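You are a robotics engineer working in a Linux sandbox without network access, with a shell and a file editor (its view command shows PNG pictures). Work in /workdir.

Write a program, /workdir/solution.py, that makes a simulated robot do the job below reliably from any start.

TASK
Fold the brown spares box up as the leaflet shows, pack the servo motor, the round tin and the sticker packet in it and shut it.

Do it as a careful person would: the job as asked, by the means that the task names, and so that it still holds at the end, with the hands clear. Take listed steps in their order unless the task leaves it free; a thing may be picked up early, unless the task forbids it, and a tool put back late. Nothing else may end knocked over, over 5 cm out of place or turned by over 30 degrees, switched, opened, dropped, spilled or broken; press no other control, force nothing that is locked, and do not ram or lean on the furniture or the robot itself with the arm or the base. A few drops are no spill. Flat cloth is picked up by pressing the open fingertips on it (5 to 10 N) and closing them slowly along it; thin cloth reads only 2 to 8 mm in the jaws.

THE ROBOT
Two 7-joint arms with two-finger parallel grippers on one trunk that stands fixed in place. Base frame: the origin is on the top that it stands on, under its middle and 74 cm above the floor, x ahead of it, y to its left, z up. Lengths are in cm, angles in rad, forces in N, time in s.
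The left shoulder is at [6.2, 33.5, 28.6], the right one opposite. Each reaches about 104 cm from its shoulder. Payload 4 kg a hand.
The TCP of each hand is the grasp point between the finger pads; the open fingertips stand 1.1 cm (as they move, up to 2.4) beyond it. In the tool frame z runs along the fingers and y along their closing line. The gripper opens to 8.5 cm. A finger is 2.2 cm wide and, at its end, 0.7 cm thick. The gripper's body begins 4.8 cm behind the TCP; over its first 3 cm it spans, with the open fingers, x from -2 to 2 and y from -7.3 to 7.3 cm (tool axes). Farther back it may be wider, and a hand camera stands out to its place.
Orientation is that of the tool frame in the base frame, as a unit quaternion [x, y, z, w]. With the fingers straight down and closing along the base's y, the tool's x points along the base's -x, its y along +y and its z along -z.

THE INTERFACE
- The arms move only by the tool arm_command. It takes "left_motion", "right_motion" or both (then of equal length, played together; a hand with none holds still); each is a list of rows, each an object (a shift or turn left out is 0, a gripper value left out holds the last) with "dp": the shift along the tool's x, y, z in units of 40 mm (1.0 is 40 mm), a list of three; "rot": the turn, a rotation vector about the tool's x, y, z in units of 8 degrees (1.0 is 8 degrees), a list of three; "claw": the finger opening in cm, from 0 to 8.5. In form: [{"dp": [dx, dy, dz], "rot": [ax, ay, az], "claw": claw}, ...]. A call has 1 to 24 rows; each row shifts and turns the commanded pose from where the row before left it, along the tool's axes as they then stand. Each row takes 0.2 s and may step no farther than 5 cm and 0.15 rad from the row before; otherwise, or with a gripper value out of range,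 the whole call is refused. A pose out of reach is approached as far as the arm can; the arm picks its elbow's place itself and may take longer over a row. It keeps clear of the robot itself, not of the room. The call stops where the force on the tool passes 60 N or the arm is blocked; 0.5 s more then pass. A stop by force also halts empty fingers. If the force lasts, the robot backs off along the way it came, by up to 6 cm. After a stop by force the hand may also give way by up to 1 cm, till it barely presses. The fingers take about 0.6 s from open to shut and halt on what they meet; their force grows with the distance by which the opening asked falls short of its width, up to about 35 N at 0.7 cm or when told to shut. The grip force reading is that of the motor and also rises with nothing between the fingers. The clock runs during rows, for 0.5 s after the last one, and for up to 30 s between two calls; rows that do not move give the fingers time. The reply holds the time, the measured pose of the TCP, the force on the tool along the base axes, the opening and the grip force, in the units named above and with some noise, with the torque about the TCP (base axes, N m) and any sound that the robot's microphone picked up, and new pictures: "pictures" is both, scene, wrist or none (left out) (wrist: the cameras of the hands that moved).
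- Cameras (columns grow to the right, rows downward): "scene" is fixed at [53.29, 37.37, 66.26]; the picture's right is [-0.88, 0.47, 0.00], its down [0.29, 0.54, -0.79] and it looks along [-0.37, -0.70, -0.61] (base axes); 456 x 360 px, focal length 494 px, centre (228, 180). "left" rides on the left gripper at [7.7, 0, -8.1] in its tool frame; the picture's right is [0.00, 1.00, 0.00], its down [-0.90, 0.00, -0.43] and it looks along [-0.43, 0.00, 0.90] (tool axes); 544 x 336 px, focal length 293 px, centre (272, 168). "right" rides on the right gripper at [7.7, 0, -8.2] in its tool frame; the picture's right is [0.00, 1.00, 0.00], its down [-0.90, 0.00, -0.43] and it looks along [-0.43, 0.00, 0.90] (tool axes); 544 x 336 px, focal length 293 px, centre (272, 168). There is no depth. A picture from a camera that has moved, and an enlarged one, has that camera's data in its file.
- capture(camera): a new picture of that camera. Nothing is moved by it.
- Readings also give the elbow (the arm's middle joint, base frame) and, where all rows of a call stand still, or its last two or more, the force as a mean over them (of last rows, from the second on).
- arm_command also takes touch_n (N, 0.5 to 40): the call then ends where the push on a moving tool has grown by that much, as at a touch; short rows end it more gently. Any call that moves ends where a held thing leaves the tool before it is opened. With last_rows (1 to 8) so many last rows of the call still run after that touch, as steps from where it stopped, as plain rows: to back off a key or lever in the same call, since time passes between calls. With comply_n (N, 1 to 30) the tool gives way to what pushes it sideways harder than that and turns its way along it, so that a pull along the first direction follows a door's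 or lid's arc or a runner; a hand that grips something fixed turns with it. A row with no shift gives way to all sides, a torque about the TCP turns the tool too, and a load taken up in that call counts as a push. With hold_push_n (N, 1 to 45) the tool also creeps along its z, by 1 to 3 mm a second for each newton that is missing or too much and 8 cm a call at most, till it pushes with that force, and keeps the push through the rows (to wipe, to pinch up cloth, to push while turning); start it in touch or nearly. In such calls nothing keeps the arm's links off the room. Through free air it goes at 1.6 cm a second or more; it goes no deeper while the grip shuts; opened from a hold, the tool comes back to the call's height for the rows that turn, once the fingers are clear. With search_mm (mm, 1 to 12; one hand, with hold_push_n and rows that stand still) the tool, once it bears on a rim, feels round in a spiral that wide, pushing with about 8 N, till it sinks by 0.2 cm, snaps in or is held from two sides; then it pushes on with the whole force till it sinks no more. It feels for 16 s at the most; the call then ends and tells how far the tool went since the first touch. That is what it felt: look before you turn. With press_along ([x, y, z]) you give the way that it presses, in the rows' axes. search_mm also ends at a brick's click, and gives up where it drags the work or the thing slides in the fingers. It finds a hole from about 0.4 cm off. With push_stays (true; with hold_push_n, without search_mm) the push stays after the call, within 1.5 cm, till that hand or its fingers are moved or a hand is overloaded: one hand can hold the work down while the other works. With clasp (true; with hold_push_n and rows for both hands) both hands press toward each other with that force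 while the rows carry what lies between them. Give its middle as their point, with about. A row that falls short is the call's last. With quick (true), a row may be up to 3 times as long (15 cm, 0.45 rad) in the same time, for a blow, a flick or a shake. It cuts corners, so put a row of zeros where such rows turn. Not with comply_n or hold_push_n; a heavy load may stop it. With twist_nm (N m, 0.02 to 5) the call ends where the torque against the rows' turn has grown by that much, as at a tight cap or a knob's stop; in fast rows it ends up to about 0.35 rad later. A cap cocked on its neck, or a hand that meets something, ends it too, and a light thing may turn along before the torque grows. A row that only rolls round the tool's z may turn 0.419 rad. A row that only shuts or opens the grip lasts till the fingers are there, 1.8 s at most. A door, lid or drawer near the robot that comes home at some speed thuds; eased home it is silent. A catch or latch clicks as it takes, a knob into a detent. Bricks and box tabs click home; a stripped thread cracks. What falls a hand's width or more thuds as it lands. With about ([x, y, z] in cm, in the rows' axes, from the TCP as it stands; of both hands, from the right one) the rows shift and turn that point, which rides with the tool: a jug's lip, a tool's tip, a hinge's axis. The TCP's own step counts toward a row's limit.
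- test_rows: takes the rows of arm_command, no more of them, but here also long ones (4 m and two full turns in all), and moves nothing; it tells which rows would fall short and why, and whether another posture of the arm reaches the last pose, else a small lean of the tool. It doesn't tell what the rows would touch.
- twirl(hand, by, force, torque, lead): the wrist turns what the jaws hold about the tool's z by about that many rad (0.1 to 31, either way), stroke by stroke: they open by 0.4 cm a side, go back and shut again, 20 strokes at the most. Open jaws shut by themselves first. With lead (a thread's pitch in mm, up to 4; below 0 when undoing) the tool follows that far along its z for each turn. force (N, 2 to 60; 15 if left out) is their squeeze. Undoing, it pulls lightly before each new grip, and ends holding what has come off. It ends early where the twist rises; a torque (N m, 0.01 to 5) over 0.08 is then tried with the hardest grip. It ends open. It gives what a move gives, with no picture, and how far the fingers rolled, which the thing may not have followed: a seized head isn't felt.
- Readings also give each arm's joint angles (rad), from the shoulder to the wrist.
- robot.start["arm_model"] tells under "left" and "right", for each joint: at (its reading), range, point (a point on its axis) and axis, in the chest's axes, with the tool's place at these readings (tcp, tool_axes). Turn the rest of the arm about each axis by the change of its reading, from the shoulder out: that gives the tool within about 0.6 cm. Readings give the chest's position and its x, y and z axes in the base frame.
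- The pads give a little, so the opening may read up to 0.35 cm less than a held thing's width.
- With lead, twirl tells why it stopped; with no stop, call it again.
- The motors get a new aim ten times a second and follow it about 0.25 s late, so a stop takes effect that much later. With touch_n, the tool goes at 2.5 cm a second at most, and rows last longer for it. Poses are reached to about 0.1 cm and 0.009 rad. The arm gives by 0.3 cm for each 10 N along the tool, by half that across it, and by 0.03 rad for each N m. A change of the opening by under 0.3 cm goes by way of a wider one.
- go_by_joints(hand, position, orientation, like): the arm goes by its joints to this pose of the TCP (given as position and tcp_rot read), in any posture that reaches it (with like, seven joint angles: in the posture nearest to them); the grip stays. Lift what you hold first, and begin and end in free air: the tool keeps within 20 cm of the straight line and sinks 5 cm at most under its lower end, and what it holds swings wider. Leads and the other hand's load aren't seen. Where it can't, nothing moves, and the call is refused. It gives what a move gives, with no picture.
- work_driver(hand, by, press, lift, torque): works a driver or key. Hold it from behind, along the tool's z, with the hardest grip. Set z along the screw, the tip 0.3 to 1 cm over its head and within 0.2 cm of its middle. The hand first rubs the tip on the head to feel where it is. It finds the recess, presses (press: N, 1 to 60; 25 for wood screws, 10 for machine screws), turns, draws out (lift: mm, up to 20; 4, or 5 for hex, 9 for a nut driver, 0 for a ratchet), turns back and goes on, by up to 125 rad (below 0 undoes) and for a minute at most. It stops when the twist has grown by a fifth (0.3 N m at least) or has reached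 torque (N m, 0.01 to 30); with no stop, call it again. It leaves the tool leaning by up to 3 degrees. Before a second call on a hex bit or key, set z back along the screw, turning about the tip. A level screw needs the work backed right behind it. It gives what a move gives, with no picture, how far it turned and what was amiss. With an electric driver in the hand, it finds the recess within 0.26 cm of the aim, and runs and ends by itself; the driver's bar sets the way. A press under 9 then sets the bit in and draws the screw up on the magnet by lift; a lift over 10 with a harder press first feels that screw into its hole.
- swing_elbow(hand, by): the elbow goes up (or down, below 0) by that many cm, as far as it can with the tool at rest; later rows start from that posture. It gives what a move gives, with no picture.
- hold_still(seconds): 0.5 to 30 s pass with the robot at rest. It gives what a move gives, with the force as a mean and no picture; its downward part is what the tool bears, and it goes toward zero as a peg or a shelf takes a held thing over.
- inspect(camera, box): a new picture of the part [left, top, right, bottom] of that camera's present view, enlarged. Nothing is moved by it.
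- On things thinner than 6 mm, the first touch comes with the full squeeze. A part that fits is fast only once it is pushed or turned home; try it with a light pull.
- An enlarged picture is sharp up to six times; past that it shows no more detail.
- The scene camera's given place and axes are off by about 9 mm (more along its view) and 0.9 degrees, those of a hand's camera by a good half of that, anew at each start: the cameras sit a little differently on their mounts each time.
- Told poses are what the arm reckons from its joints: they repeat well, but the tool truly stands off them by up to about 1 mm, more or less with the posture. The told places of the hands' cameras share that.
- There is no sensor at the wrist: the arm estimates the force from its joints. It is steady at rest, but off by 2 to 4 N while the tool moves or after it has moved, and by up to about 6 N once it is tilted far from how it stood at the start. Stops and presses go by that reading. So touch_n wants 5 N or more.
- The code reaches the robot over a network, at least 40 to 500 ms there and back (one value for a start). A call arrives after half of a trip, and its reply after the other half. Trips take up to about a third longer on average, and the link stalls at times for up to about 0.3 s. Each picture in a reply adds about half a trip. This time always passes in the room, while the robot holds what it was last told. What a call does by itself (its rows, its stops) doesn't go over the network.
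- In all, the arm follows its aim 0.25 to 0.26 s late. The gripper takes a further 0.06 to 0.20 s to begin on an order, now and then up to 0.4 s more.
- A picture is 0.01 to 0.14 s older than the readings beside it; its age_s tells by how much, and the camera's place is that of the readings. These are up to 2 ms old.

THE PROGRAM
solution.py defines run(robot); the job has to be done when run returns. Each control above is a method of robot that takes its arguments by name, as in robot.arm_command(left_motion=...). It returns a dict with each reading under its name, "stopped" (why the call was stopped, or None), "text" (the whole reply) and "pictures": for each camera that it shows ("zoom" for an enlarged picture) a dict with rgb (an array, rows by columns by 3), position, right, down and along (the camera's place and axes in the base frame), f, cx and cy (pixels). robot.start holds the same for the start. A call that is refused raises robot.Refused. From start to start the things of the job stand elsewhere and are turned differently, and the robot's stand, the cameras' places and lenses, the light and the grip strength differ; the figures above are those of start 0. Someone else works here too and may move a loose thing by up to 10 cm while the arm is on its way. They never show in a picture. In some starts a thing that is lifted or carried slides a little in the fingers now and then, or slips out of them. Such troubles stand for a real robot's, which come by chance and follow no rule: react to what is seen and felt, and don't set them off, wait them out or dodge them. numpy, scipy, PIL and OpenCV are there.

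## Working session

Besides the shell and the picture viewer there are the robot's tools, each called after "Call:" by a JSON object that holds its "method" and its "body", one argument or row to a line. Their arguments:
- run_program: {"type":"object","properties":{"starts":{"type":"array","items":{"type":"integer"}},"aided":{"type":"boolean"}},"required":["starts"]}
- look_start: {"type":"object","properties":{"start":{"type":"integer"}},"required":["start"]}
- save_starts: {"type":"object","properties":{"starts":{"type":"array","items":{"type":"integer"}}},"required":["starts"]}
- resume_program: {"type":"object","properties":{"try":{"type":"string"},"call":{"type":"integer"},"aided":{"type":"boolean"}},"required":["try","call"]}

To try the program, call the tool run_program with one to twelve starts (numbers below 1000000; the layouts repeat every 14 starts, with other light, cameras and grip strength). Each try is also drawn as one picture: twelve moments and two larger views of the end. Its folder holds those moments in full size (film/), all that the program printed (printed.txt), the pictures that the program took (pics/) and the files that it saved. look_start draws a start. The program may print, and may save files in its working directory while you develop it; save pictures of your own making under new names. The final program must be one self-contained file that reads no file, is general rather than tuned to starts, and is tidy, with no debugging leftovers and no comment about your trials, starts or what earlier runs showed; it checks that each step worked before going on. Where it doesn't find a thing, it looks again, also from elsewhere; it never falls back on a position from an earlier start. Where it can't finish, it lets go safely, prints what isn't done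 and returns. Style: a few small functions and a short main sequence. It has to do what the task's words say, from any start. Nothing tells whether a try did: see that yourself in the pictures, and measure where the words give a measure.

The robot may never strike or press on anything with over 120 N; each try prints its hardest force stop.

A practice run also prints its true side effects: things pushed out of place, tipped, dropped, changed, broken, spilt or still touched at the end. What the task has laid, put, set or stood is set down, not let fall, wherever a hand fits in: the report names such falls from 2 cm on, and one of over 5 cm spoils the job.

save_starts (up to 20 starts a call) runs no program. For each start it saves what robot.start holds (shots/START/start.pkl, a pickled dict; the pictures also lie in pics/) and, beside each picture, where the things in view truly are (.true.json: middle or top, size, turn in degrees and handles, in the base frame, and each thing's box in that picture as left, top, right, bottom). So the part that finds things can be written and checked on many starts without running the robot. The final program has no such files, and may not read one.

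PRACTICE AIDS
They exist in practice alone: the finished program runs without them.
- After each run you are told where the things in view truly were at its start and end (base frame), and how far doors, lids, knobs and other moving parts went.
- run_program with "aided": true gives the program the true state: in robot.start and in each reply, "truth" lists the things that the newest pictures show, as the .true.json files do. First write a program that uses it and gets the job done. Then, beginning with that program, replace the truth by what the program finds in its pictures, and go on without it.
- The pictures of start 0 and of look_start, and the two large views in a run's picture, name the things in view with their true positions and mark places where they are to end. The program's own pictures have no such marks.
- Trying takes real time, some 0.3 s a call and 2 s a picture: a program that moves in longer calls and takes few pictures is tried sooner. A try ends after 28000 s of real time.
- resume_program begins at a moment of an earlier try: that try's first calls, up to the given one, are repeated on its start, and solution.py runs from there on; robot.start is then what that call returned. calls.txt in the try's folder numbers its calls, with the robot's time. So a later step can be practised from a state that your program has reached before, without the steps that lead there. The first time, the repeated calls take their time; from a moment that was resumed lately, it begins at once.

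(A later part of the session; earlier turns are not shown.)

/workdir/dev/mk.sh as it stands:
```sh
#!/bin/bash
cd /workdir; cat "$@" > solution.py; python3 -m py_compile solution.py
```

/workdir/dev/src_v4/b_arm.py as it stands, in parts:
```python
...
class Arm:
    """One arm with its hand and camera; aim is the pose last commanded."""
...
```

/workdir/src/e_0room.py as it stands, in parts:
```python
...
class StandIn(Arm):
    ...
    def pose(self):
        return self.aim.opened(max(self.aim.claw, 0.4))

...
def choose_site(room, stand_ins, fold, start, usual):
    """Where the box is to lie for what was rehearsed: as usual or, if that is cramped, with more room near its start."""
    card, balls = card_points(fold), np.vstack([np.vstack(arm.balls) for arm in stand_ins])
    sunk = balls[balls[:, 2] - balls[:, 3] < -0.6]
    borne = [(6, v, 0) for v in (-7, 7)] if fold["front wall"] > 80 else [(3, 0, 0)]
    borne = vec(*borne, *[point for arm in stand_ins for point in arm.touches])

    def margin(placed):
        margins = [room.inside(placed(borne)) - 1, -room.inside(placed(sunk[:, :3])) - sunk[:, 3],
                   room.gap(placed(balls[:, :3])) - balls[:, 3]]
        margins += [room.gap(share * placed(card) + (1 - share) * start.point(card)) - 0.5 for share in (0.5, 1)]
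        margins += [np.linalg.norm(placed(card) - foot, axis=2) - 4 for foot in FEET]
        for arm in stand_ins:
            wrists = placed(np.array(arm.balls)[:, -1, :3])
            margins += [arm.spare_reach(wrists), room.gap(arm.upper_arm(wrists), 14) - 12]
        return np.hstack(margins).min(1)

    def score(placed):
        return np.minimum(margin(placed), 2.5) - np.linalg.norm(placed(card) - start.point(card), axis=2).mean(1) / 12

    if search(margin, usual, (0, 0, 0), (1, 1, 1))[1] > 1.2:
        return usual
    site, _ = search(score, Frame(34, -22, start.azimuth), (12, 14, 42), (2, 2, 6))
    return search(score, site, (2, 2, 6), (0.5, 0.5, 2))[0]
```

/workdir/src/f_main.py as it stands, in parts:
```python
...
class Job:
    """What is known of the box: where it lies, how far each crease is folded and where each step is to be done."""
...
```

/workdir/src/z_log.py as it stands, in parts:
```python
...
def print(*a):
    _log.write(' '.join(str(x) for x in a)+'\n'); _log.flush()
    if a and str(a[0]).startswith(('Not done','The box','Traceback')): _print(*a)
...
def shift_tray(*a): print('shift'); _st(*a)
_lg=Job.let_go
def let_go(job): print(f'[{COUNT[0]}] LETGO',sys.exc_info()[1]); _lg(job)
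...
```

```bash
cd /workdir; sed -i 's/return search(score, site, (2, 2, 6), (0.5, 0.5, 2))\[0\]/return search(score, site, (3, 3, 20), (0.5, 0.5, 2))[0]/' src/e_0room.py; time python3 dev/p3.py 8 2>/dev/null | cut -c1-330
```

```text
22 8 [  34.     6.7 -132. ] [ 33.5 -22.  -14.1] [ 38.5 -23.5   1.9] 9 stick[ 34.2 -35.1]>[ 54.5 -14. ] i6.2 l10 c3.1/2.1 r15.4 round[ 42.1 -27.6]>[ 23.  -49.5] i3.8 l10 c4.2/2.4 r5.3 servo in l15 c2.1 round in l5 c13.1 stick in l0 c1.6
36 8 [  33.7    7.  -131. ] [ 37.5 -22.5  -1.6] [ 38.5 -23.    0.4] 9 stick[ 34.5 -34.9]>[ 54.5 -13.5] i6.5 l10 c3.0/2.3 r15.2 round[ 42.2 -27.8]>[ 23.5 -49.5] i3.7 l10 c4.2/3.0 r5.7 servo[ 20.9 -41.6]>[ 32.5 -39. ] i4.6 l20 c2.7/2.4 r14.0 servo in l0 c2.0 round in l5 c13.9 stick in l0 c1.7
50 8 [  33.7    7.7 -130. ] [ 34.  -21.  -12.1] [ 38.5 -22.5   1.9] 8 stick[ 34.5 -35.2]>[ 54. -13.] i7.5 l10 c3.3/2.0 r15.5 round[ 42.  -27.8]>[ 27. -45.] i3.5 l10 c4.0/3.0 r5.8 servo[ 21.5 -42. ]>[ 32.5 -38.5] i4.3 l15 c3.8/2.1 r11.2 servo in l0 c3.4 round in l5 c8.7 stick in l0 c1.4
8 8 [  33.7    7.  -131. ] [ 37.5 -22.5  -1.6] [ 38.5 -23.    0.4] 9 stick[ 34.5 -34.9]>[ 54.5 -13.5] i6.4 l10 c3.1/2.3 r15.2 round[ 42.  -27.4]>[ 23.  -49.5] i4.0 l10 c4.1/2.6 r5.3 servo[ 20.9 -41.8]>[ 32.5 -39. ] i4.5 l20 c2.3/2.4 r14.0 servo in l0 c2.0 round in l5 c13.9 stick in l0 c1.7
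64 8 [  33.7    7.3 -130. ] [ 34. -21. -12.] [ 38.5 -22.5   2. ] 8 stick[ 34.3 -34.9]>[ 54. -13.] i7.1 l10 c3.1/1.8 r15.5 round[ 42.  -27.2]>[ 22.  -49.5] i3.5 l10 c4.2/2.2 r4.6 servo[ 21.6 -41.9]>[ 32.5 -38. ] i4.4 l15 c1.9/1.7 r11.1 servo in l0 c3.5 round in l5 c14.1 stick in l0 c1.2
106 8 [  34.    7. -132.] [ 34.  -21.5 -14.3] [ 38.5 -23.5   1.7] 9 stick[ 34.3 -35. ]>[ 22.5 -49.5] i4.1 l10 c3.1/2.7 r5.0 round[ 42.1 -27.6]>[ 54.5 -13.5] i6.8 l10 c4.2/2.0 r15.2 servo[ 20.7 -41.6]>[ 32.5 -39. ] i4.4 l20 c1.4/1.9 r14.0 servo in l0 c1.6 round in l0 c1.5 stick in l5 c13.2
78 8 [  33.7    7.3 -130. ] [ 37.  -22.5  -1.7] [ 38.5 -23.    2.3] 9 stick[ 34.5 -34.9]>[ 55.  -13.5] i6.1 l10 c3.1/2.9 r14.7 round[ 42.2 -27.2]>[ 23.  -49.5] i3.9 l10 c4.3/2.3 r5.3 servo in l15 c2.0 round in l5 c13.5 stick in l0 c2.3
92 8 [  34.    7. -130.] [ 34.  -21.  -11.8] [ 38.5 -23.    2.2] 9 stick[ 34.4 -35.1]>[ 55.5 -14. ] i5.5 l10 c3.1/3.2 r14.4 round[ 42.2 -27.6]>[ 23.5 -49.5] i3.7 l10 c4.2/3.0 r5.7 servo[ 20.7 -41.8]>[ 32.5 -39. ] i4.6 l20 c2.6/2.3 r14.0 servo in l0 c1.9 round in l5 c13.5 stick in l0 c2.6
real	0m53.112s
user	0m53.360s
sys	0m0.204s
```

```bash
cd /workdir; python3 - <<'E'
p='src/z_log.py'; s=open(p).read()
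s=s.replace("_lg=Job.let_go","""_hc=Arm.holds_card
def holds_card(s):
    r=_hc(s)
    if not r and not isinstance(s,StandIn):
        print(f'[{COUNT[0]}] nohold',s.name,s.pose.claw,s.pose.p)
        for c in('left','right'): s.robot.capture(camera=c)
    return r
Arm.holds_card=holds_card
_lg=Job.let_go""")
open(p,'w').write(s)
E
dev/mk.sh src/[a-f]_*.py src/z_log.py; rm -rf dev/src_v5; cp -r src dev/src_v5
```

```text
(no output)
```

Call:
{"method": "run_program", "body": {
  "starts": [120,134,148,44,46,47,63]
}}

```text
start 120: the program ran to its end; ended at 1435 s after 514 calls; force stops 0; side effects: none; picture: runs/070_start120/film.png
truly, at the start (base frame, cm): brown spares box middle [19.9, 16.3, 0.1], turned 140.0 degrees; servo motor middle [20.5, 42.2, 1.0], turned 19.0 degrees; brown spares box inside top [19.8, 16.2, 0.2], turned 140.0 degrees; round tin middle [42.2, 27.6, 1.0], turned 11.0 degrees; sticker packet middle [34.4, 35.1, 0.9], turned 19.0 degrees; leaflet middle [34.3, -7.0, 13.8], turned -139.0 degrees; brown spares box left side middle [28.1, 9.4, 0.1], turned to -0.0 degrees (shut 90.0, open 0.0); brown spares box left front ear middle [34.6, 17.1, 0.1], turned to -0.0 degrees (shut 90.0, open 0.0); brown spares box left back ear middle [21.6, 1.7, 0.1], turned to 0.0 degrees (shut 90.0, open 0.0); brown spares box front wall middle [26.4, 24.0, 0.1], turned to -0.0 degrees (shut 90.0, open 0.0); brown spares box left lid wing middle [14.3, -5.5, 0.1], turned to 0.0 degrees (shut 90.0, open 0.0); brown spares box back wall middle [13.4, 8.6, 0.1], turned to -0.0 degrees (shut 90.0, open 0.0); brown spares box wall top middle [28.3, 26.2, 0.1], turned to -0.0 degrees (shut 90.0, open 0.0); brown spares box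 inner wall middle [30.1, 28.4, 0.1], turned to -0.0 degrees (shut 90.0, open 0.0); brown spares box lid middle [7.1, 1.1, 0.1], turned to 0.0 degrees (shut 90.0, open 0.0); brown spares box right side middle [11.7, 23.2, 0.1], turned to -0.0 degrees (shut 90.0, open 0.0)
truly, at the end (base frame, cm): leaflet middle [35.2, -7.7, 13.8], turned -140.0 degrees; brown spares box right lid wing middle [39.2, 30.9, 3.2], turned to 94.1 degrees (shut 90.0, open 0.0); brown spares box left lid wing middle [38.5, 15.6, 3.2], turned to 92.0 degrees (shut 90.0, open 0.0); brown spares box right side middle [39.5, 31.4, 2.8], turned to 89.9 degrees (shut 90.0, open 0.0); brown spares box left side middle [38.7, 15.2, 2.8], turned to 89.4 degrees (shut 90.0, open 0.0); brown spares box lid middle [38.5, 23.3, 5.3], turned to 93.1 degrees (shut 90.0, open 0.0); brown spares box back wall middle [31.5, 23.7, 2.8], turned to 87.8 degrees (shut 90.0, open 0.0); brown spares box wall top middle [46.3, 22.9, 5.4], turned to 90.7 degrees (shut 90.0, open 0.0); brown spares box inner wall middle [46.0, 22.9, 2.8], turned to 88.6 degrees (shut 90.0, open 0.0); brown spares box front wall middle [46.5, 22.9, 2.8], turned to 89.5 degrees (shut 90.0, open 0.0)
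truly, parts that move: brown spares box left side turns from 90 (shut) to 0 (open) degrees: -0 at the start, -0 to 145.9 on the way, 89.4 at the end; brown spares box left front ear turns from 90 (shut) to 0 (open) degrees: -0 at the start, -19.1 to 159.4 on the way, 89.6 at the end; brown spares box left back ear turns from 90 (shut) to 0 (open) degrees: 0 at the start, -19 to 160.2 on the way, 89.5 at the end; brown spares box front wall turns from 90 (shut) to 0 (open) degrees: -0 at the start, -0.5 to 90.5 on the way, 89.5 at the end; brown spares box left lid wing turns from 90 (shut) to 0 (open) degrees: 0 at the start, 0 to 155.5 on the way, 92 at the end; brown spares box back wall turns from 90 (shut) to 0 (open) degrees: -0 at the start, -3 to 90.5 on the way, 87.8 at the end; brown spares box wall top turns from 90 (shut) to 0 (open) degrees: -0 at the start, -0 to 91.7 on the way, 90.7 at the end; brown spares box inner wall turns from 90 (shut) to 0 (open) degrees: -0 at the start, -0 to 136.6 on the way, 88.6 at the end
The box is folded, packed and shut.

start 134: the program ran to its end; ended at 1225 s after 521 calls; force stops 0; side effects: none; picture: runs/070_start134/film.png
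truly, at the start (base frame, cm): brown spares box middle [19.9, 16.3, 0.1], turned 140.0 degrees; servo motor middle [20.5, 42.2, 1.0], turned 19.0 degrees; brown spares box inside top [19.8, 16.2, 0.2], turned 140.0 degrees; round tin middle [42.2, 27.6, 1.0], turned 11.0 degrees; sticker packet middle [34.4, 35.1, 0.9], turned 19.0 degrees; leaflet middle [34.3, -7.0, 13.8], turned -139.0 degrees; brown spares box left side middle [28.1, 9.4, 0.1], turned to -0.0 degrees (shut 90.0, open 0.0); brown spares box left back ear middle [21.6, 1.7, 0.1], turned to 0.0 degrees (shut 90.0, open 0.0); brown spares box left front ear middle [34.6, 17.1, 0.1], turned to -0.0 degrees (shut 90.0, open 0.0); brown spares box left lid wing middle [14.3, -5.5, 0.1], turned to 0.0 degrees (shut 90.0, open 0.0); brown spares box back wall middle [13.4, 8.6, 0.1], turned to -0.0 degrees (shut 90.0, open 0.0); brown spares box front wall middle [26.4, 24.0, 0.1], turned to -0.0 degrees (shut 90.0, open 0.0); brown spares box wall top middle [28.3, 26.2, 0.1], turned to -0.0 degrees (shut 90.0, open 0.0); brown spares box inner wall middle [30.1, 28.4, 0.1], turned to -0.0 degrees (shut 90.0, open 0.0); brown spares box lid middle [7.1, 1.1, 0.1], turned to 0.0 degrees (shut 90.0, open 0.0)
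truly, at the end (base frame, cm): brown spares box middle [47.5, 21.1, 0.1], turned 80.0 degrees; servo motor middle [20.5, 42.2, 1.0], turned 19.0 degrees; brown spares box inside top [47.4, 21.1, 0.2], turned 80.0 degrees; round tin middle [26.9, 45.5, 1.0], turned 41.0 degrees; sticker packet middle [56.5, 12.6, 0.9], turned -9.0 degrees; leaflet middle [34.5, -7.2, 13.8], turned -140.0 degrees; brown spares box right lid wing middle [31.0, 34.1, 6.3], turned to 0.1 degrees (shut 90.0, open 0.0); brown spares box lid flap middle [21.7, 25.9, 11.0], turned to 1.1 degrees (shut 90.0, open 0.0); brown spares box left lid wing middle [27.5, 14.8, 6.3], turned to 0.1 degrees (shut 90.0, open 0.0); brown spares box lid middle [29.6, 24.4, 6.1], turned to 4.4 degrees (shut 90.0, open 0.0); brown spares box left back ear middle [39.7, 17.2, 2.7], turned to 93.2 degrees (shut 90.0, open 0.0); brown spares box left side middle [46.1, 13.2, 2.8], turned to 90.4 degrees (shut 90.0, open 0.0); brown spares box right back ear middle [41.6, 27.6, 2.7], turned to 93.4 degrees (shut 90.0, open 0.0); brown spares box right side middle [49.0, 29.1, 2.8], turned to 90.0 degrees (shut 90.0, open 0.0); brown spares box back wall middle [37.9, 22.9, 1.3], turned to 26.6 degrees (shut 90.0, open 0.0); brown spares box wall top middle [54.7, 19.8, 5.4], turned to 91.3 degrees (shut 90.0, open 0.0)
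truly, parts that move: brown spares box left side turns from 90 (shut) to 0 (open) degrees: -0 at the start, -0 to 145.9 on the way, 90.4 at the end; brown spares box left back ear turns from 90 (shut) to 0 (open) degrees: 0 at the start, -19 to 160.3 on the way, 93.2 at the end; brown spares box left front ear turns from 90 (shut) to 0 (open) degrees: -0 at the start, -19 to 160.7 on the way, 89.6 at the end; brown spares box left lid wing turns from 90 (shut) to 0 (open) degrees: 0 at the start, 0 to 0.1 on the way, 0.1 at the end; brown spares box back wall turns from 90 (shut) to 0 (open) degrees: -0 at the start, -3.4 to 72.8 on the way, 26.6 at the end; brown spares box front wall turns from 90 (shut) to 0 (open) degrees: -0 at the start, -0.5 to 90.5 on the way, 89.5 at the end; brown spares box wall top turns from 90 (shut) to 0 (open) degrees: -0 at the start, -0 to 92.1 on the way, 91.3 at the end; brown spares box inner wall turns from 90 (shut) to 0 (open) degrees: -0 at the start, -0 to 132.7 on the way, 87.8 at the end
Not done: folding the lid, packing, shutting the box (a move was stopped in row 8 (right hand): the arm was blocked (upper arm on something outside); the commanded pose is now the measured one).

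start 148: the program ran to its end; ended at 1079 s after 471 calls; force stops 0; side effects: none; picture: runs/070_start148/film.png
truly, at the start (base frame, cm): brown spares box middle [19.9, 16.3, 0.1], turned 140.0 degrees; servo motor middle [20.5, 42.2, 1.0], turned 19.0 degrees; brown spares box inside top [19.8, 16.2, 0.2], turned 140.0 degrees; round tin middle [42.2, 27.6, 1.0], turned 11.0 degrees; sticker packet middle [34.4, 35.1, 0.9], turned 19.0 degrees; leaflet middle [34.3, -7.0, 13.8], turned -139.0 degrees; brown spares box left side middle [28.1, 9.4, 0.1], turned to -0.0 degrees (shut 90.0, open 0.0); brown spares box left front ear middle [34.6, 17.1, 0.1], turned to -0.0 degrees (shut 90.0, open 0.0); brown spares box inner wall middle [30.1, 28.4, 0.1], turned to -0.0 degrees (shut 90.0, open 0.0); brown spares box left back ear middle [21.6, 1.7, 0.1], turned to 0.0 degrees (shut 90.0, open 0.0); brown spares box wall top middle [28.3, 26.2, 0.1], turned to -0.0 degrees (shut 90.0, open 0.0); brown spares box front wall middle [26.4, 24.0, 0.1], turned to -0.0 degrees (shut 90.0, open 0.0); brown spares box right front ear middle [18.2, 31.0, 0.1], turned to -0.0 degrees (shut 90.0, open 0.0); brown spares box back wall middle [13.4, 8.6, 0.1], turned to -0.0 degrees (shut 90.0, open 0.0); brown spares box left lid wing middle [14.3, -5.5, 0.1], turned to 0.0 degrees (shut 90.0, open 0.0); brown spares box right side middle [11.7, 23.2, 0.1], turned to -0.0 degrees (shut 90.0, open 0.0)
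truly, at the end (base frame, cm): brown spares box middle [38.0, 23.0, 0.1], turned 90.0 degrees; servo motor middle [20.5, 42.2, 1.0], turned 19.0 degrees; brown spares box inside top [37.9, 23.0, 0.2], turned 90.0 degrees; round tin middle [22.7, 49.7, 1.0], turned 55.0 degrees; sticker packet middle [54.0, 14.4, 0.9], turned -21.0 degrees; brown spares box right lid wing middle [20.8, 30.7, 8.5], turned to 93.7 degrees (shut 90.0, open 0.0); brown spares box lid flap middle [14.0, 23.1, 12.5], turned to 59.4 degrees (shut 90.0, open 0.0); brown spares box right back ear middle [31.0, 28.3, 2.7], turned to 92.4 degrees (shut 90.0, open 0.0); brown spares box lid middle [20.0, 23.1, 6.6], turned to -0.6 degrees (shut 90.0, open 0.0); brown spares box right side middle [38.1, 31.2, 2.8], turned to 89.8 degrees (shut 90.0, open 0.0); leaflet middle [35.3, -7.3, 13.8], turned -140.0 degrees; brown spares box back wall middle [28.3, 23.1, 1.5], turned to 31.9 degrees (shut 90.0, open 0.0); brown spares box left lid wing middle [20.7, 15.5, 8.5], turned to 93.4 degrees (shut 90.0, open 0.0); brown spares box left back ear middle [31.0, 17.8, 2.7], turned to 94.2 degrees (shut 90.0, open 0.0); brown spares box wall top middle [45.3, 23.0, 5.4], turned to 91.2 degrees (shut 90.0, open 0.0); brown spares box left side middle [38.0, 15.0, 2.8], turned to 90.4 degrees (shut 90.0, open 0.0)
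truly, parts that move: brown spares box left side turns from 90 (shut) to 0 (open) degrees: -0 at the start, -0 to 145.4 on the way, 90.4 at the end; brown spares box left front ear turns from 90 (shut) to 0 (open) degrees: -0 at the start, -17.8 to 161.7 on the way, 89.6 at the end; brown spares box inner wall turns from 90 (shut) to 0 (open) degrees: -0 at the start, -0 to 107.9 on the way, 88 at the end; brown spares box left back ear turns from 90 (shut) to 0 (open) degrees: 0 at the start, -17.7 to 160.7 on the way, 94.2 at the end; brown spares box wall top turns from 90 (shut) to 0 (open) degrees: -0 at the start, -0 to 91.4 on the way, 91.2 at the end; brown spares box front wall turns from 90 (shut) to 0 (open) degrees: -0 at the start, -0.4 to 90 on the way, 89.5 at the end; brown spares box right front ear turns from 90 (shut) to 0 (open) degrees: -0 at the start, -21.7 to 159.3 on the way, 89.6 at the end; brown spares box back wall turns from 90 (shut) to 0 (open) degrees: -0 at the start, -2.9 to 85 on the way, 31.9 at the end
Not done: packing, shutting the box (the servo motor could not be moved to its place).

start 44: the program ran to its end; ended at 1030 s after 366 calls; force stops 0; side effects: none; picture: runs/070_start44/film.png
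truly, at the start (base frame, cm): brown spares box middle [30.6, -19.0, 0.1], turned 102.0 degrees; servo motor middle [38.6, -39.1, 1.0], turned -164.0 degrees; brown spares box inside top [30.5, -19.0, 0.2], turned 102.0 degrees; round tin middle [29.8, -38.2, 1.0], turned 153.0 degrees; sticker packet middle [17.9, -38.8, 0.9], turned -51.0 degrees; brown spares box right front ear middle [38.3, -6.4, 0.1], turned to -0.0 degrees (shut 90.0, open 0.0); brown spares box right side middle [28.4, -8.5, 0.1], turned to -0.0 degrees (shut 90.0, open 0.0); brown spares box front wall middle [40.5, -16.9, 0.1], turned to -0.0 degrees (shut 90.0, open 0.0); brown spares box wall top middle [43.3, -16.3, 0.1], turned to -0.0 degrees (shut 90.0, open 0.0); brown spares box inner wall middle [46.1, -15.7, 0.1], turned to -0.0 degrees (shut 90.0, open 0.0); brown spares box right back ear middle [18.5, -10.6, 0.1], turned to 0.0 degrees (shut 90.0, open 0.0); brown spares box back wall middle [20.7, -21.1, 0.1], turned to -0.0 degrees (shut 90.0, open 0.0); brown spares box left front ear middle [42.8, -27.3, 0.1], turned to -0.0 degrees (shut 90.0, open 0.0); brown spares box left side middle [32.9, -29.5, 0.1], turned to -0.0 degrees (shut 90.0, open 0.0); brown spares box right lid wing middle [8.8, -13.6, 0.1], turned to 0.0 degrees (shut 90.0, open 0.0); red t-shirt middle [22.5, 29.8, 2.6], its own corners (two of the hem, then the upper outer ends) [[28.0, 32.1, 0.6], [25.4, 27.4, 0.2], [21.6, 33.1, 0.1], [22.6, 15.2, 0.7]], the middle of its top edge [18.5, 26.0, 0.2], 20% lying open
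truly, at the end (base frame, cm): brown spares box middle [36.4, -16.9, 0.1], turned 93.0 degrees; round tin middle [39.2, -16.5, 1.2], turned 174.0 degrees; brown spares box lid flap middle [41.4, -16.6, 15.3], turned to -6.2 degrees (shut 90.0, open 0.0); brown spares box left lid wing middle [36.0, -24.5, 8.2], turned to 94.8 degrees (shut 90.0, open 0.0); brown spares box right lid wing middle [35.2, -9.2, 8.2], turned to 91.0 degrees (shut 90.0, open 0.0); brown spares box lid middle [34.1, -17.0, 9.6], turned to 59.6 degrees (shut 90.0, open 0.0); brown spares box left side middle [36.8, -25.0, 2.8], turned to 89.3 degrees (shut 90.0, open 0.0); brown spares box right side middle [35.9, -8.8, 2.8], turned to 89.5 degrees (shut 90.0, open 0.0); brown spares box back wall middle [28.6, -17.3, 2.7], turned to 83.9 degrees (shut 90.0, open 0.0); brown spares box wall top middle [43.6, -16.5, 5.4], turned to 91.8 degrees (shut 90.0, open 0.0); brown spares box inner wall middle [43.3, -16.5, 2.8], turned to 87.5 degrees (shut 90.0, open 0.0); brown spares box front wall middle [43.9, -16.5, 2.8], turned to 89.5 degrees (shut 90.0, open 0.0); red t-shirt middle [22.5, 29.8, 2.6], its own corners (two of the hem, then the upper outer ends) [[28.0, 32.1, 0.6], [25.4, 27.4, 0.2], [21.6, 33.1, 0.1], [22.6, 15.2, 0.7]], the middle of its top edge [18.5, 26.0, 0.2], 20% lying open
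truly, parts that move: brown spares box right front ear turns from 90 (shut) to 0 (open) degrees: -0 at the start, -19.7 to 159.3 on the way, 89.6 at the end; brown spares box right side turns from 90 (shut) to 0 (open) degrees: -0 at the start, -0 to 146.1 on the way, 89.5 at the end; brown spares box front wall turns from 90 (shut) to 0 (open) degrees: -0 at the start, -0.1 to 90 on the way, 89.5 at the end; brown spares box wall top turns from 90 (shut) to 0 (open) degrees: -0 at the start, -0 to 99.5 on the way, 91.8 at the end; brown spares box inner wall turns from 90 (shut) to 0 (open) degrees: -0 at the start, -0 to 106 on the way, 87.5 at the end; brown spares box right back ear turns from 90 (shut) to 0 (open) degrees: 0 at the start, -19.6 to 160.1 on the way, 89.5 at the end; brown spares box back wall turns from 90 (shut) to 0 (open) degrees: -0 at the start, -2.9 to 90.5 on the way, 83.9 at the end; brown spares box left front ear turns from 90 (shut) to 0 (open) degrees: -0 at the start, -23.1 to 158.7 on the way, 89.6 at the end
Not done: shutting the box (the lid would not fold).

start 46: the program ran to its end; ended at 1011 s after 385 calls; force stops 0; side effects: none; picture: runs/070_start46/film.png
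truly, at the start (base frame, cm): brown spares box middle [28.9, -22.8, 0.1], turned 98.0 degrees; servo motor middle [41.0, -44.0, 1.0], turned -32.0 degrees; brown spares box inside top [28.7, -22.8, 0.2], turned 98.0 degrees; round tin middle [30.2, -42.2, 1.0], turned -117.0 degrees; sticker packet middle [19.0, -42.6, 0.9], turned -50.0 degrees; brown spares box right front ear middle [37.5, -10.8, 0.1], turned to -0.0 degrees (shut 90.0, open 0.0); brown spares box inner wall middle [44.6, -20.7, 0.1], turned to -0.0 degrees (shut 90.0, open 0.0); brown spares box wall top middle [41.7, -21.0, 0.1], turned to -0.0 degrees (shut 90.0, open 0.0); brown spares box front wall middle [38.9, -21.4, 0.1], turned to -0.0 degrees (shut 90.0, open 0.0); brown spares box left front ear middle [40.3, -32.0, 0.1], turned to -0.0 degrees (shut 90.0, open 0.0); brown spares box right side middle [27.4, -12.1, 0.1], turned to -0.0 degrees (shut 90.0, open 0.0); brown spares box left side middle [30.3, -33.4, 0.1], turned to -0.0 degrees (shut 90.0, open 0.0)
truly, at the end (base frame, cm): brown spares box left lid wing middle [35.9, -24.0, 3.3], turned to 93.9 degrees (shut 90.0, open 0.0); brown spares box right lid wing middle [35.7, -8.8, 3.3], turned to 93.6 degrees (shut 90.0, open 0.0); brown spares box left side middle [36.1, -24.5, 2.8], turned to 89.7 degrees (shut 90.0, open 0.0); brown spares box right side middle [35.9, -8.3, 2.8], turned to 90.1 degrees (shut 90.0, open 0.0); brown spares box lid middle [35.4, -16.4, 5.4], turned to 92.5 degrees (shut 90.0, open 0.0); brown spares box wall top middle [43.2, -16.3, 5.4], turned to 90.6 degrees (shut 90.0, open 0.0); brown spares box back wall middle [28.4, -16.5, 2.8], turned to 87.8 degrees (shut 90.0, open 0.0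); brown spares box inner wall middle [43.0, -16.3, 2.8], turned to 88.6 degrees (shut 90.0, open 0.0); brown spares box front wall middle [43.5, -16.3, 2.8], turned to 89.5 degrees (shut 90.0, open 0.0); red t-shirt middle [22.5, 24.8, 2.6], its own corners (two of the hem, then the upper outer ends) [[28.0, 27.1, 0.6], [25.4, 22.4, 0.2], [21.6, 28.1, 0.1], [22.6, 10.2, 0.7]], the middle of its top edge [18.5, 21.0, 0.2], 20% lying open
truly, parts that move: brown spares box right front ear turns from 90 (shut) to 0 (open) degrees: -0 at the start, -14.8 to 161.7 on the way, 89.6 at the end; brown spares box inner wall turns from 90 (shut) to 0 (open) degrees: -0 at the start, -0.1 to 132.3 on the way, 88.6 at the end; brown spares box wall top turns from 90 (shut) to 0 (open) degrees: -0 at the start, -0.1 to 91.9 on the way, 90.6 at the end; brown spares box front wall turns from 90 (shut) to 0 (open) degrees: -0 at the start, -0.1 to 90.5 on the way, 89.5 at the end; brown spares box left front ear turns from 90 (shut) to 0 (open) degrees: -0 at the start, -23.3 to 158 on the way, 89.6 at the end; brown spares box right side turns from 90 (shut) to 0 (open) degrees: -0 at the start, -0 to 145 on the way, 90.1 at the end; brown spares box left side turns from 90 (shut) to 0 (open) degrees: -0 at the start, -0 to 147.3 on the way, 89.7 at the end; brown spares box left back ear turns from 90 (shut) to 0 (open) degrees: 0 at the start, -23.2 to 160 on the way, 89.5 at the end
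The box is folded, packed and shut.

start 47: the program ran to its end; ended at 986 s after 399 calls; force stops 0; side effects: none; picture: runs/070_start47/film.png
truly, at the start (base frame, cm): brown spares box middle [26.9, -21.1, 0.1], turned 82.0 degrees; servo motor middle [38.7, -40.2, 1.0], turned 166.0 degrees; brown spares box inside top [26.7, -21.1, 0.2], turned 82.0 degrees; sticker packet middle [21.2, -39.7, 0.9], turned 115.0 degrees; brown spares box right front ear middle [38.4, -11.8, 0.1], turned to -0.0 degrees (shut 90.0, open 0.0); brown spares box inner wall middle [42.6, -23.2, 0.1], turned to -0.0 degrees (shut 90.0, open 0.0); brown spares box wall top middle [39.8, -22.8, 0.1], turned to -0.0 degrees (shut 90.0, open 0.0); brown spares box front wall middle [36.9, -22.4, 0.1], turned to -0.0 degrees (shut 90.0, open 0.0); brown spares box right side middle [28.3, -10.4, 0.1], turned to -0.0 degrees (shut 90.0, open 0.0); brown spares box left front ear middle [35.5, -33.1, 0.1], turned to -0.0 degrees (shut 90.0, open 0.0); brown spares box right back ear middle [18.3, -9.1, 0.1], turned to 0.0 degrees (shut 90.0, open 0.0); brown spares box left side middle [25.4, -31.7, 0.1], turned to -0.0 degrees (shut 90.0, open 0.0); brown spares box back wall middle [16.8, -19.7, 0.1], turned to -0.0 degrees (shut 90.0, open 0.0); brown spares box left back ear middle [15.5, -30.4, 0.1], turned to 0.0 degrees (shut 90.0, open 0.0); brown spares box right lid wing middle [8.1, -8.6, 0.1], turned to 0.0 degrees (shut 90.0, open 0.0)
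truly, at the end (base frame, cm): brown spares box middle [36.0, -16.4, 0.1], turned 90.0 degrees; servo motor middle [32.9, -19.6, 1.2], turned -179.0 degrees; brown spares box inside top [35.9, -16.4, 0.2], turned 90.0 degrees; round tin middle [38.8, -16.1, 1.2], turned 143.0 degrees; sticker packet middle [32.7, -13.3, 1.1], turned -180.0 degrees; brown spares box left lid wing middle [34.5, -23.9, 9.3], turned to 96.3 degrees (shut 90.0, open 0.0); brown spares box right lid wing middle [34.4, -8.7, 9.3], turned to 91.5 degrees (shut 90.0, open 0.0); brown spares box lid flap middle [39.9, -16.4, 15.7], turned to 42.6 degrees (shut 90.0, open 0.0); brown spares box lid middle [32.7, -16.4, 10.5], turned to 52.4 degrees (shut 90.0, open 0.0); brown spares box left side middle [36.1, -24.5, 2.8], turned to 89.8 degrees (shut 90.0, open 0.0); brown spares box right side middle [36.0, -8.3, 2.8], turned to 90.0 degrees (shut 90.0, open 0.0); brown spares box wall top middle [43.3, -16.4, 5.4], turned to 90.3 degrees (shut 90.0, open 0.0); brown spares box back wall middle [28.2, -16.5, 2.7], turned to 81.6 degrees (shut 90.0, open 0.0); brown spares box inner wall middle [43.0, -16.4, 2.8], turned to 88.9 degrees (shut 90.0, open 0.0); brown spares box front wall middle [43.5, -16.4, 2.8], turned to 89.5 degrees (shut 90.0, open 0.0); red t-shirt middle [22.5, 29.8, 2.6], its own corners (two of the hem, then the upper outer ends) [[28.0, 32.1, 0.6], [25.4, 27.4, 0.2], [21.6, 33.1, 0.1], [22.6, 15.2, 0.7]], the middle of its top edge [18.5, 26.0, 0.2], 20% lying open
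truly, parts that move: brown spares box right front ear turns from 90 (shut) to 0 (open) degrees: -0 at the start, -19.1 to 158.9 on the way, 89.6 at the end; brown spares box inner wall turns from 90 (shut) to 0 (open) degrees: -0 at the start, -0.1 to 132.5 on the way, 88.9 at the end; brown spares box wall top turns from 90 (shut) to 0 (open) degrees: -0 at the start, -0.1 to 91.4 on the way, 90.3 at the end; brown spares box front wall turns from 90 (shut) to 0 (open) degrees: -0 at the start, -0.1 to 90.5 on the way, 89.5 at the end; brown spares box right side turns from 90 (shut) to 0 (open) degrees: -0 at the start, -0 to 145.9 on the way, 90 at the end; brown spares box left front ear turns from 90 (shut) to 0 (open) degrees: -0 at the start, -20.1 to 157.7 on the way, 89.6 at the end; brown spares box right back ear turns from 90 (shut) to 0 (open) degrees: 0 at the start, -19 to 160.7 on the way, 90 at the end; brown spares box left side turns from 90 (shut) to 0 (open) degrees: -0 at the start, -0 to 146.3 on the way, 89.8 at the end
Not done: shutting the box (the lid would not fold).

start 63: the program ran to its end; ended at 999 s after 402 calls; force stops 0; side effects: none; picture: runs/070_start63/film.png
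truly, at the start (base frame, cm): brown spares box middle [29.0, -25.7, 0.1], turned 117.0 degrees; servo motor middle [38.6, -50.0, 1.0], turned -85.0 degrees; brown spares box inside top [28.9, -25.7, 0.2], turned 117.0 degrees; round tin middle [26.2, -48.5, 1.0], turned 65.0 degrees; sticker packet middle [10.1, -51.3, 0.9], turned 37.0 degrees; brown spares box inner wall middle [43.1, -18.4, 0.1], turned to -0.0 degrees (shut 90.0, open 0.0); brown spares box right front ear middle [33.2, -11.5, 0.1], turned to -0.0 degrees (shut 90.0, open 0.0); brown spares box wall top middle [40.6, -19.7, 0.1], turned to -0.0 degrees (shut 90.0, open 0.0); brown spares box left side middle [33.9, -35.2, 0.1], turned to -0.0 degrees (shut 90.0, open 0.0); brown spares box front wall middle [38.0, -21.0, 0.1], turned to -0.0 degrees (shut 90.0, open 0.0); brown spares box left front ear middle [43.0, -30.6, 0.1], turned to -0.0 degrees (shut 90.0, open 0.0); brown spares box left back ear middle [25.0, -39.8, 0.1], turned to 0.0 degrees (shut 90.0, open 0.0); brown spares box right side middle [24.1, -16.1, 0.1], turned to -0.0 degrees (shut 90.0, open 0.0); brown spares box left lid wing middle [15.5, -43.6, 0.1], turned to 0.0 degrees (shut 90.0, open 0.0)
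truly, at the end (base frame, cm): brown spares box middle [36.4, -15.9, 0.1], turned 89.0 degrees; brown spares box right lid wing middle [36.3, -8.3, 3.4], turned to 92.9 degrees (shut 90.0, open 0.0); brown spares box left lid wing middle [36.0, -23.5, 3.4], turned to 95.1 degrees (shut 90.0, open 0.0); brown spares box right side middle [36.5, -7.8, 2.8], turned to 89.7 degrees (shut 90.0, open 0.0); brown spares box left side middle [36.2, -24.0, 2.8], turned to 89.6 degrees (shut 90.0, open 0.0); brown spares box lid middle [35.8, -15.9, 5.4], turned to 92.0 degrees (shut 90.0, open 0.0); brown spares box back wall middle [28.8, -15.8, 2.8], turned to 87.7 degrees (shut 90.0, open 0.0); brown spares box wall top middle [43.6, -16.0, 5.4], turned to 90.9 degrees (shut 90.0, open 0.0); red t-shirt middle [22.5, 19.8, 2.6], its own corners (two of the hem, then the upper outer ends) [[28.0, 22.1, 0.6], [25.4, 17.4, 0.2], [21.6, 23.1, 0.1], [22.6, 5.2, 0.7]], the middle of its top edge [18.5, 16.0, 0.2], 20% lying open; brown spares box inner wall middle [43.3, -16.0, 2.8], turned to 88.3 degrees (shut 90.0, open 0.0); brown spares box front wall middle [43.8, -16.1, 2.8], turned to 89.5 degrees (shut 90.0, open 0.0)
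truly, parts that move: brown spares box inner wall turns from 90 (shut) to 0 (open) degrees: -0 at the start, -0.1 to 128.9 on the way, 88.3 at the end; brown spares box right front ear turns from 90 (shut) to 0 (open) degrees: -0 at the start, -15 to 160.5 on the way, 89.6 at the end; brown spares box wall top turns from 90 (shut) to 0 (open) degrees: -0 at the start, -0.1 to 92.2 on the way, 90.9 at the end; brown spares box left side turns from 90 (shut) to 0 (open) degrees: -0 at the start, -0 to 146.2 on the way, 89.6 at the end; brown spares box front wall turns from 90 (shut) to 0 (open) degrees: -0 at the start, -0.1 to 90.5 on the way, 89.5 at the end; brown spares box left front ear turns from 90 (shut) to 0 (open) degrees: -0 at the start, -19.9 to 158.6 on the way, 89.6 at the end; brown spares box left back ear turns from 90 (shut) to 0 (open) degrees: 0 at the start, -19.8 to 159.9 on the way, 89.5 at the end; brown spares box right side turns from 90 (shut) to 0 (open) degrees: -0 at the start, -0.1 to 145.1 on the way, 89.7 at the end
The box is folded, packed and shut.
```

```bash
cd /workdir; for s in 44 47 46 63; do echo "== $s"; grep -v '^drag\|servo\|round tin\|sticker' runs/070_start$s/log.txt | tail -n +13 | cut -c1-150 | awk '{printf "%s | ",$0}END{print ""}'; done; ls runs/070_start44/film runs/070_start47/film | tr '\n' ' '
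```

```text
== 44
[196] [ 35.  -17.    2.5] q1.00 FW=40 IW=50 | [212] heard: click, click | [221] [ 35.4 -17.1   2.1] q0.99 FW=91 | [238] [ 36.3 -17.1   2.2] q0.77 BW=71 | [238] [ 36.2 -17.1   1.6] q0.88 BW=76 | [246] [ 36.4 -17.2   2.9] q0.81 W+=96 | [246] [ 36.4 -17.2   2.9] q0.80 W+=95 | [246] [ 36.4 -17.2   2.7] q0.80 W+=89 | [246] [ 36.4 -17.2   2.7] q0.80 W+=89 | [259] [ 36.6 -17.2   2.4] q0.85 W-=95 | [278] [ 36.7 -17.1   2.3] q0.92 BW=31 W+=93 W-=93 FL=61 | [337] [ 36.5 -16.9   1.8] q0.92 BW=31 | [352] lost | [362] [ 36.5 -16.9   2.7] q0.82 BW=82 LID=62 | [362] LETGO the lid would not fold | Not done: shutting the box (the lid would not fold). | 
== 47
[186] [ 35.  -16.8  -1.2] q1.00 S+=89 S-=90 | [206] [ 35.1 -16.9  -0.5] q0.98 FW=37 IW=51 | [226] heard: click, click | [235] [ 35.5 -17.2  -1.3] q1.00 FW=90 | [252] [ 36.7 -17.2  -1.6] q0.91 BW=75 | [260] [ 36.6 -17.3  -1.4] q0.80 W+=87 | [260] [ 36.6 -17.3  -1.5] q0.80 W+=88 | [260] [ 36.6 -17.3  -1.4] q0.80 W+=88 | [260] [ 36.6 -17.3  -1.5] q0.80 W+=89 | [273] [ 37.  -17.2  -0.9] q0.85 W-=100 | [292] [ 37.1 -17.2  -0.9] q0.91 BW=30 W+=91 W-=95 FL=61 | shift | [304] [ 35.9 -16.3   0. ] q0.90 | [370] [ 35.9 -16.2   0.2] q0.90 BW=30 | [383] lost | [395] [ 36.1 -16.4   0.3] q0.86 BW=80 LID=54 | [395] LETGO the lid would not fold | Not done: shutting the box (the lid would not fold). | 
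== 46
[186] [ 34.8 -17.   -1.5] q1.00 S+=88 S-=90 | [206] [ 35.  -17.2  -0.9] q1.00 FW=36 IW=52 | [226] heard: click, click | [235] [ 35.4 -17.5  -0.8] q0.99 FW=91 | shift | [245] [ 34.7 -16.2   0.5] q0.99 | [262] [ 36.  -16.2   1.1] q0.94 BW=75 | [270] [ 35.5 -16.1   1.1] q0.78 W+=100 | [270] [ 35.5 -16.    1. ] q0.78 W+=98 | [270] [ 35.5 -16.1   1.1] q0.78 W+=100 | [270] [ 35.5 -16.    0.9] q0.76 W+=97 | [283] [ 35.8 -16.1   0.3] q0.83 W-=99 | [302] [ 35.7 -16.    0.8] q0.90 BW=31 W+=91 W-=92 FL=61 | [361] [ 35.7 -16.2   0.7] q0.90 BW=31 | [385] [ 36.  -16.4   1.8] q1.00 BW=87 LID=92 | The box is folded, packed and shut. | 
== 63
[183] [ 35.  -16.8  -0.3] q1.00 FE-=95 | [198] [ 34.9 -16.8  -0.5] q1.00 S+=90 S-=90 | [218] [ 35.  -16.9  -0.3] q0.99 FW=37 IW=51 | [238] heard: click, click | [247] [ 35.4 -17.2  -0.6] q1.00 FW=90 | [264] [ 36.3 -16.9  -0.4] q0.97 BW=70 | [272] [ 36.5 -17.2  -0.2] q0.82 W+=98 | [285] [ 36.8 -17.   -0. ] q0.85 W-=96 | [304] [ 36.9 -17.   -0.3] q0.92 BW=31 W+=94 W-=93 FL=61 | shift | [316] [ 35.9 -16.3   0.2] q0.92 | [378] [ 35.9 -16.1  -0.1] q0.92 BW=31 | [402] [ 36.3 -15.9  -1.1] q1.00 BW=87 LID=92 | The box is folded, packed and shut. | 
runs/070_start44/film: 00_0s.png 01_39s.png 02_82s.png 03_110s.png 04_142s.png 05_221s.png 06_300s.png 07_424s.png 08_533s.png 09_675s.png 10_928s.png 11_1030s.png  runs/070_start47/film: 00_0s.png 01_37s.png 02_78s.png 03_102s.png 04_158s.png 05_223s.png 06_326s.png 07_402s.png 08_566s.png 09_712s.png 10_927s.png 11_986s.png 
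```

```bash
cd /workdir; ls; wc -l src/*.py; ls runs | tail -20
```

```text
__pycache__
dev
log.txt
pics
runs
shots
solution.py
src
start0
  128 src/a_base.py
  173 src/b_arm.py
  282 src/c_see.py
  320 src/d_fold.py
   98 src/e_0room.py
  126 src/e_pack.py
  219 src/f_main.py
   79 src/z_log.py
   30 src/z_trace.py
   14 src/z_x.py
 1469 total
065_start40
065_start43
065_start64
066_start106
066_start49
066_start51
066_start53
066_start54
066_start78
066_start92
067_start53
068_start53
069_start53
070_start120
070_start134
070_start148
070_start44
070_start46
070_start47
070_start63
```

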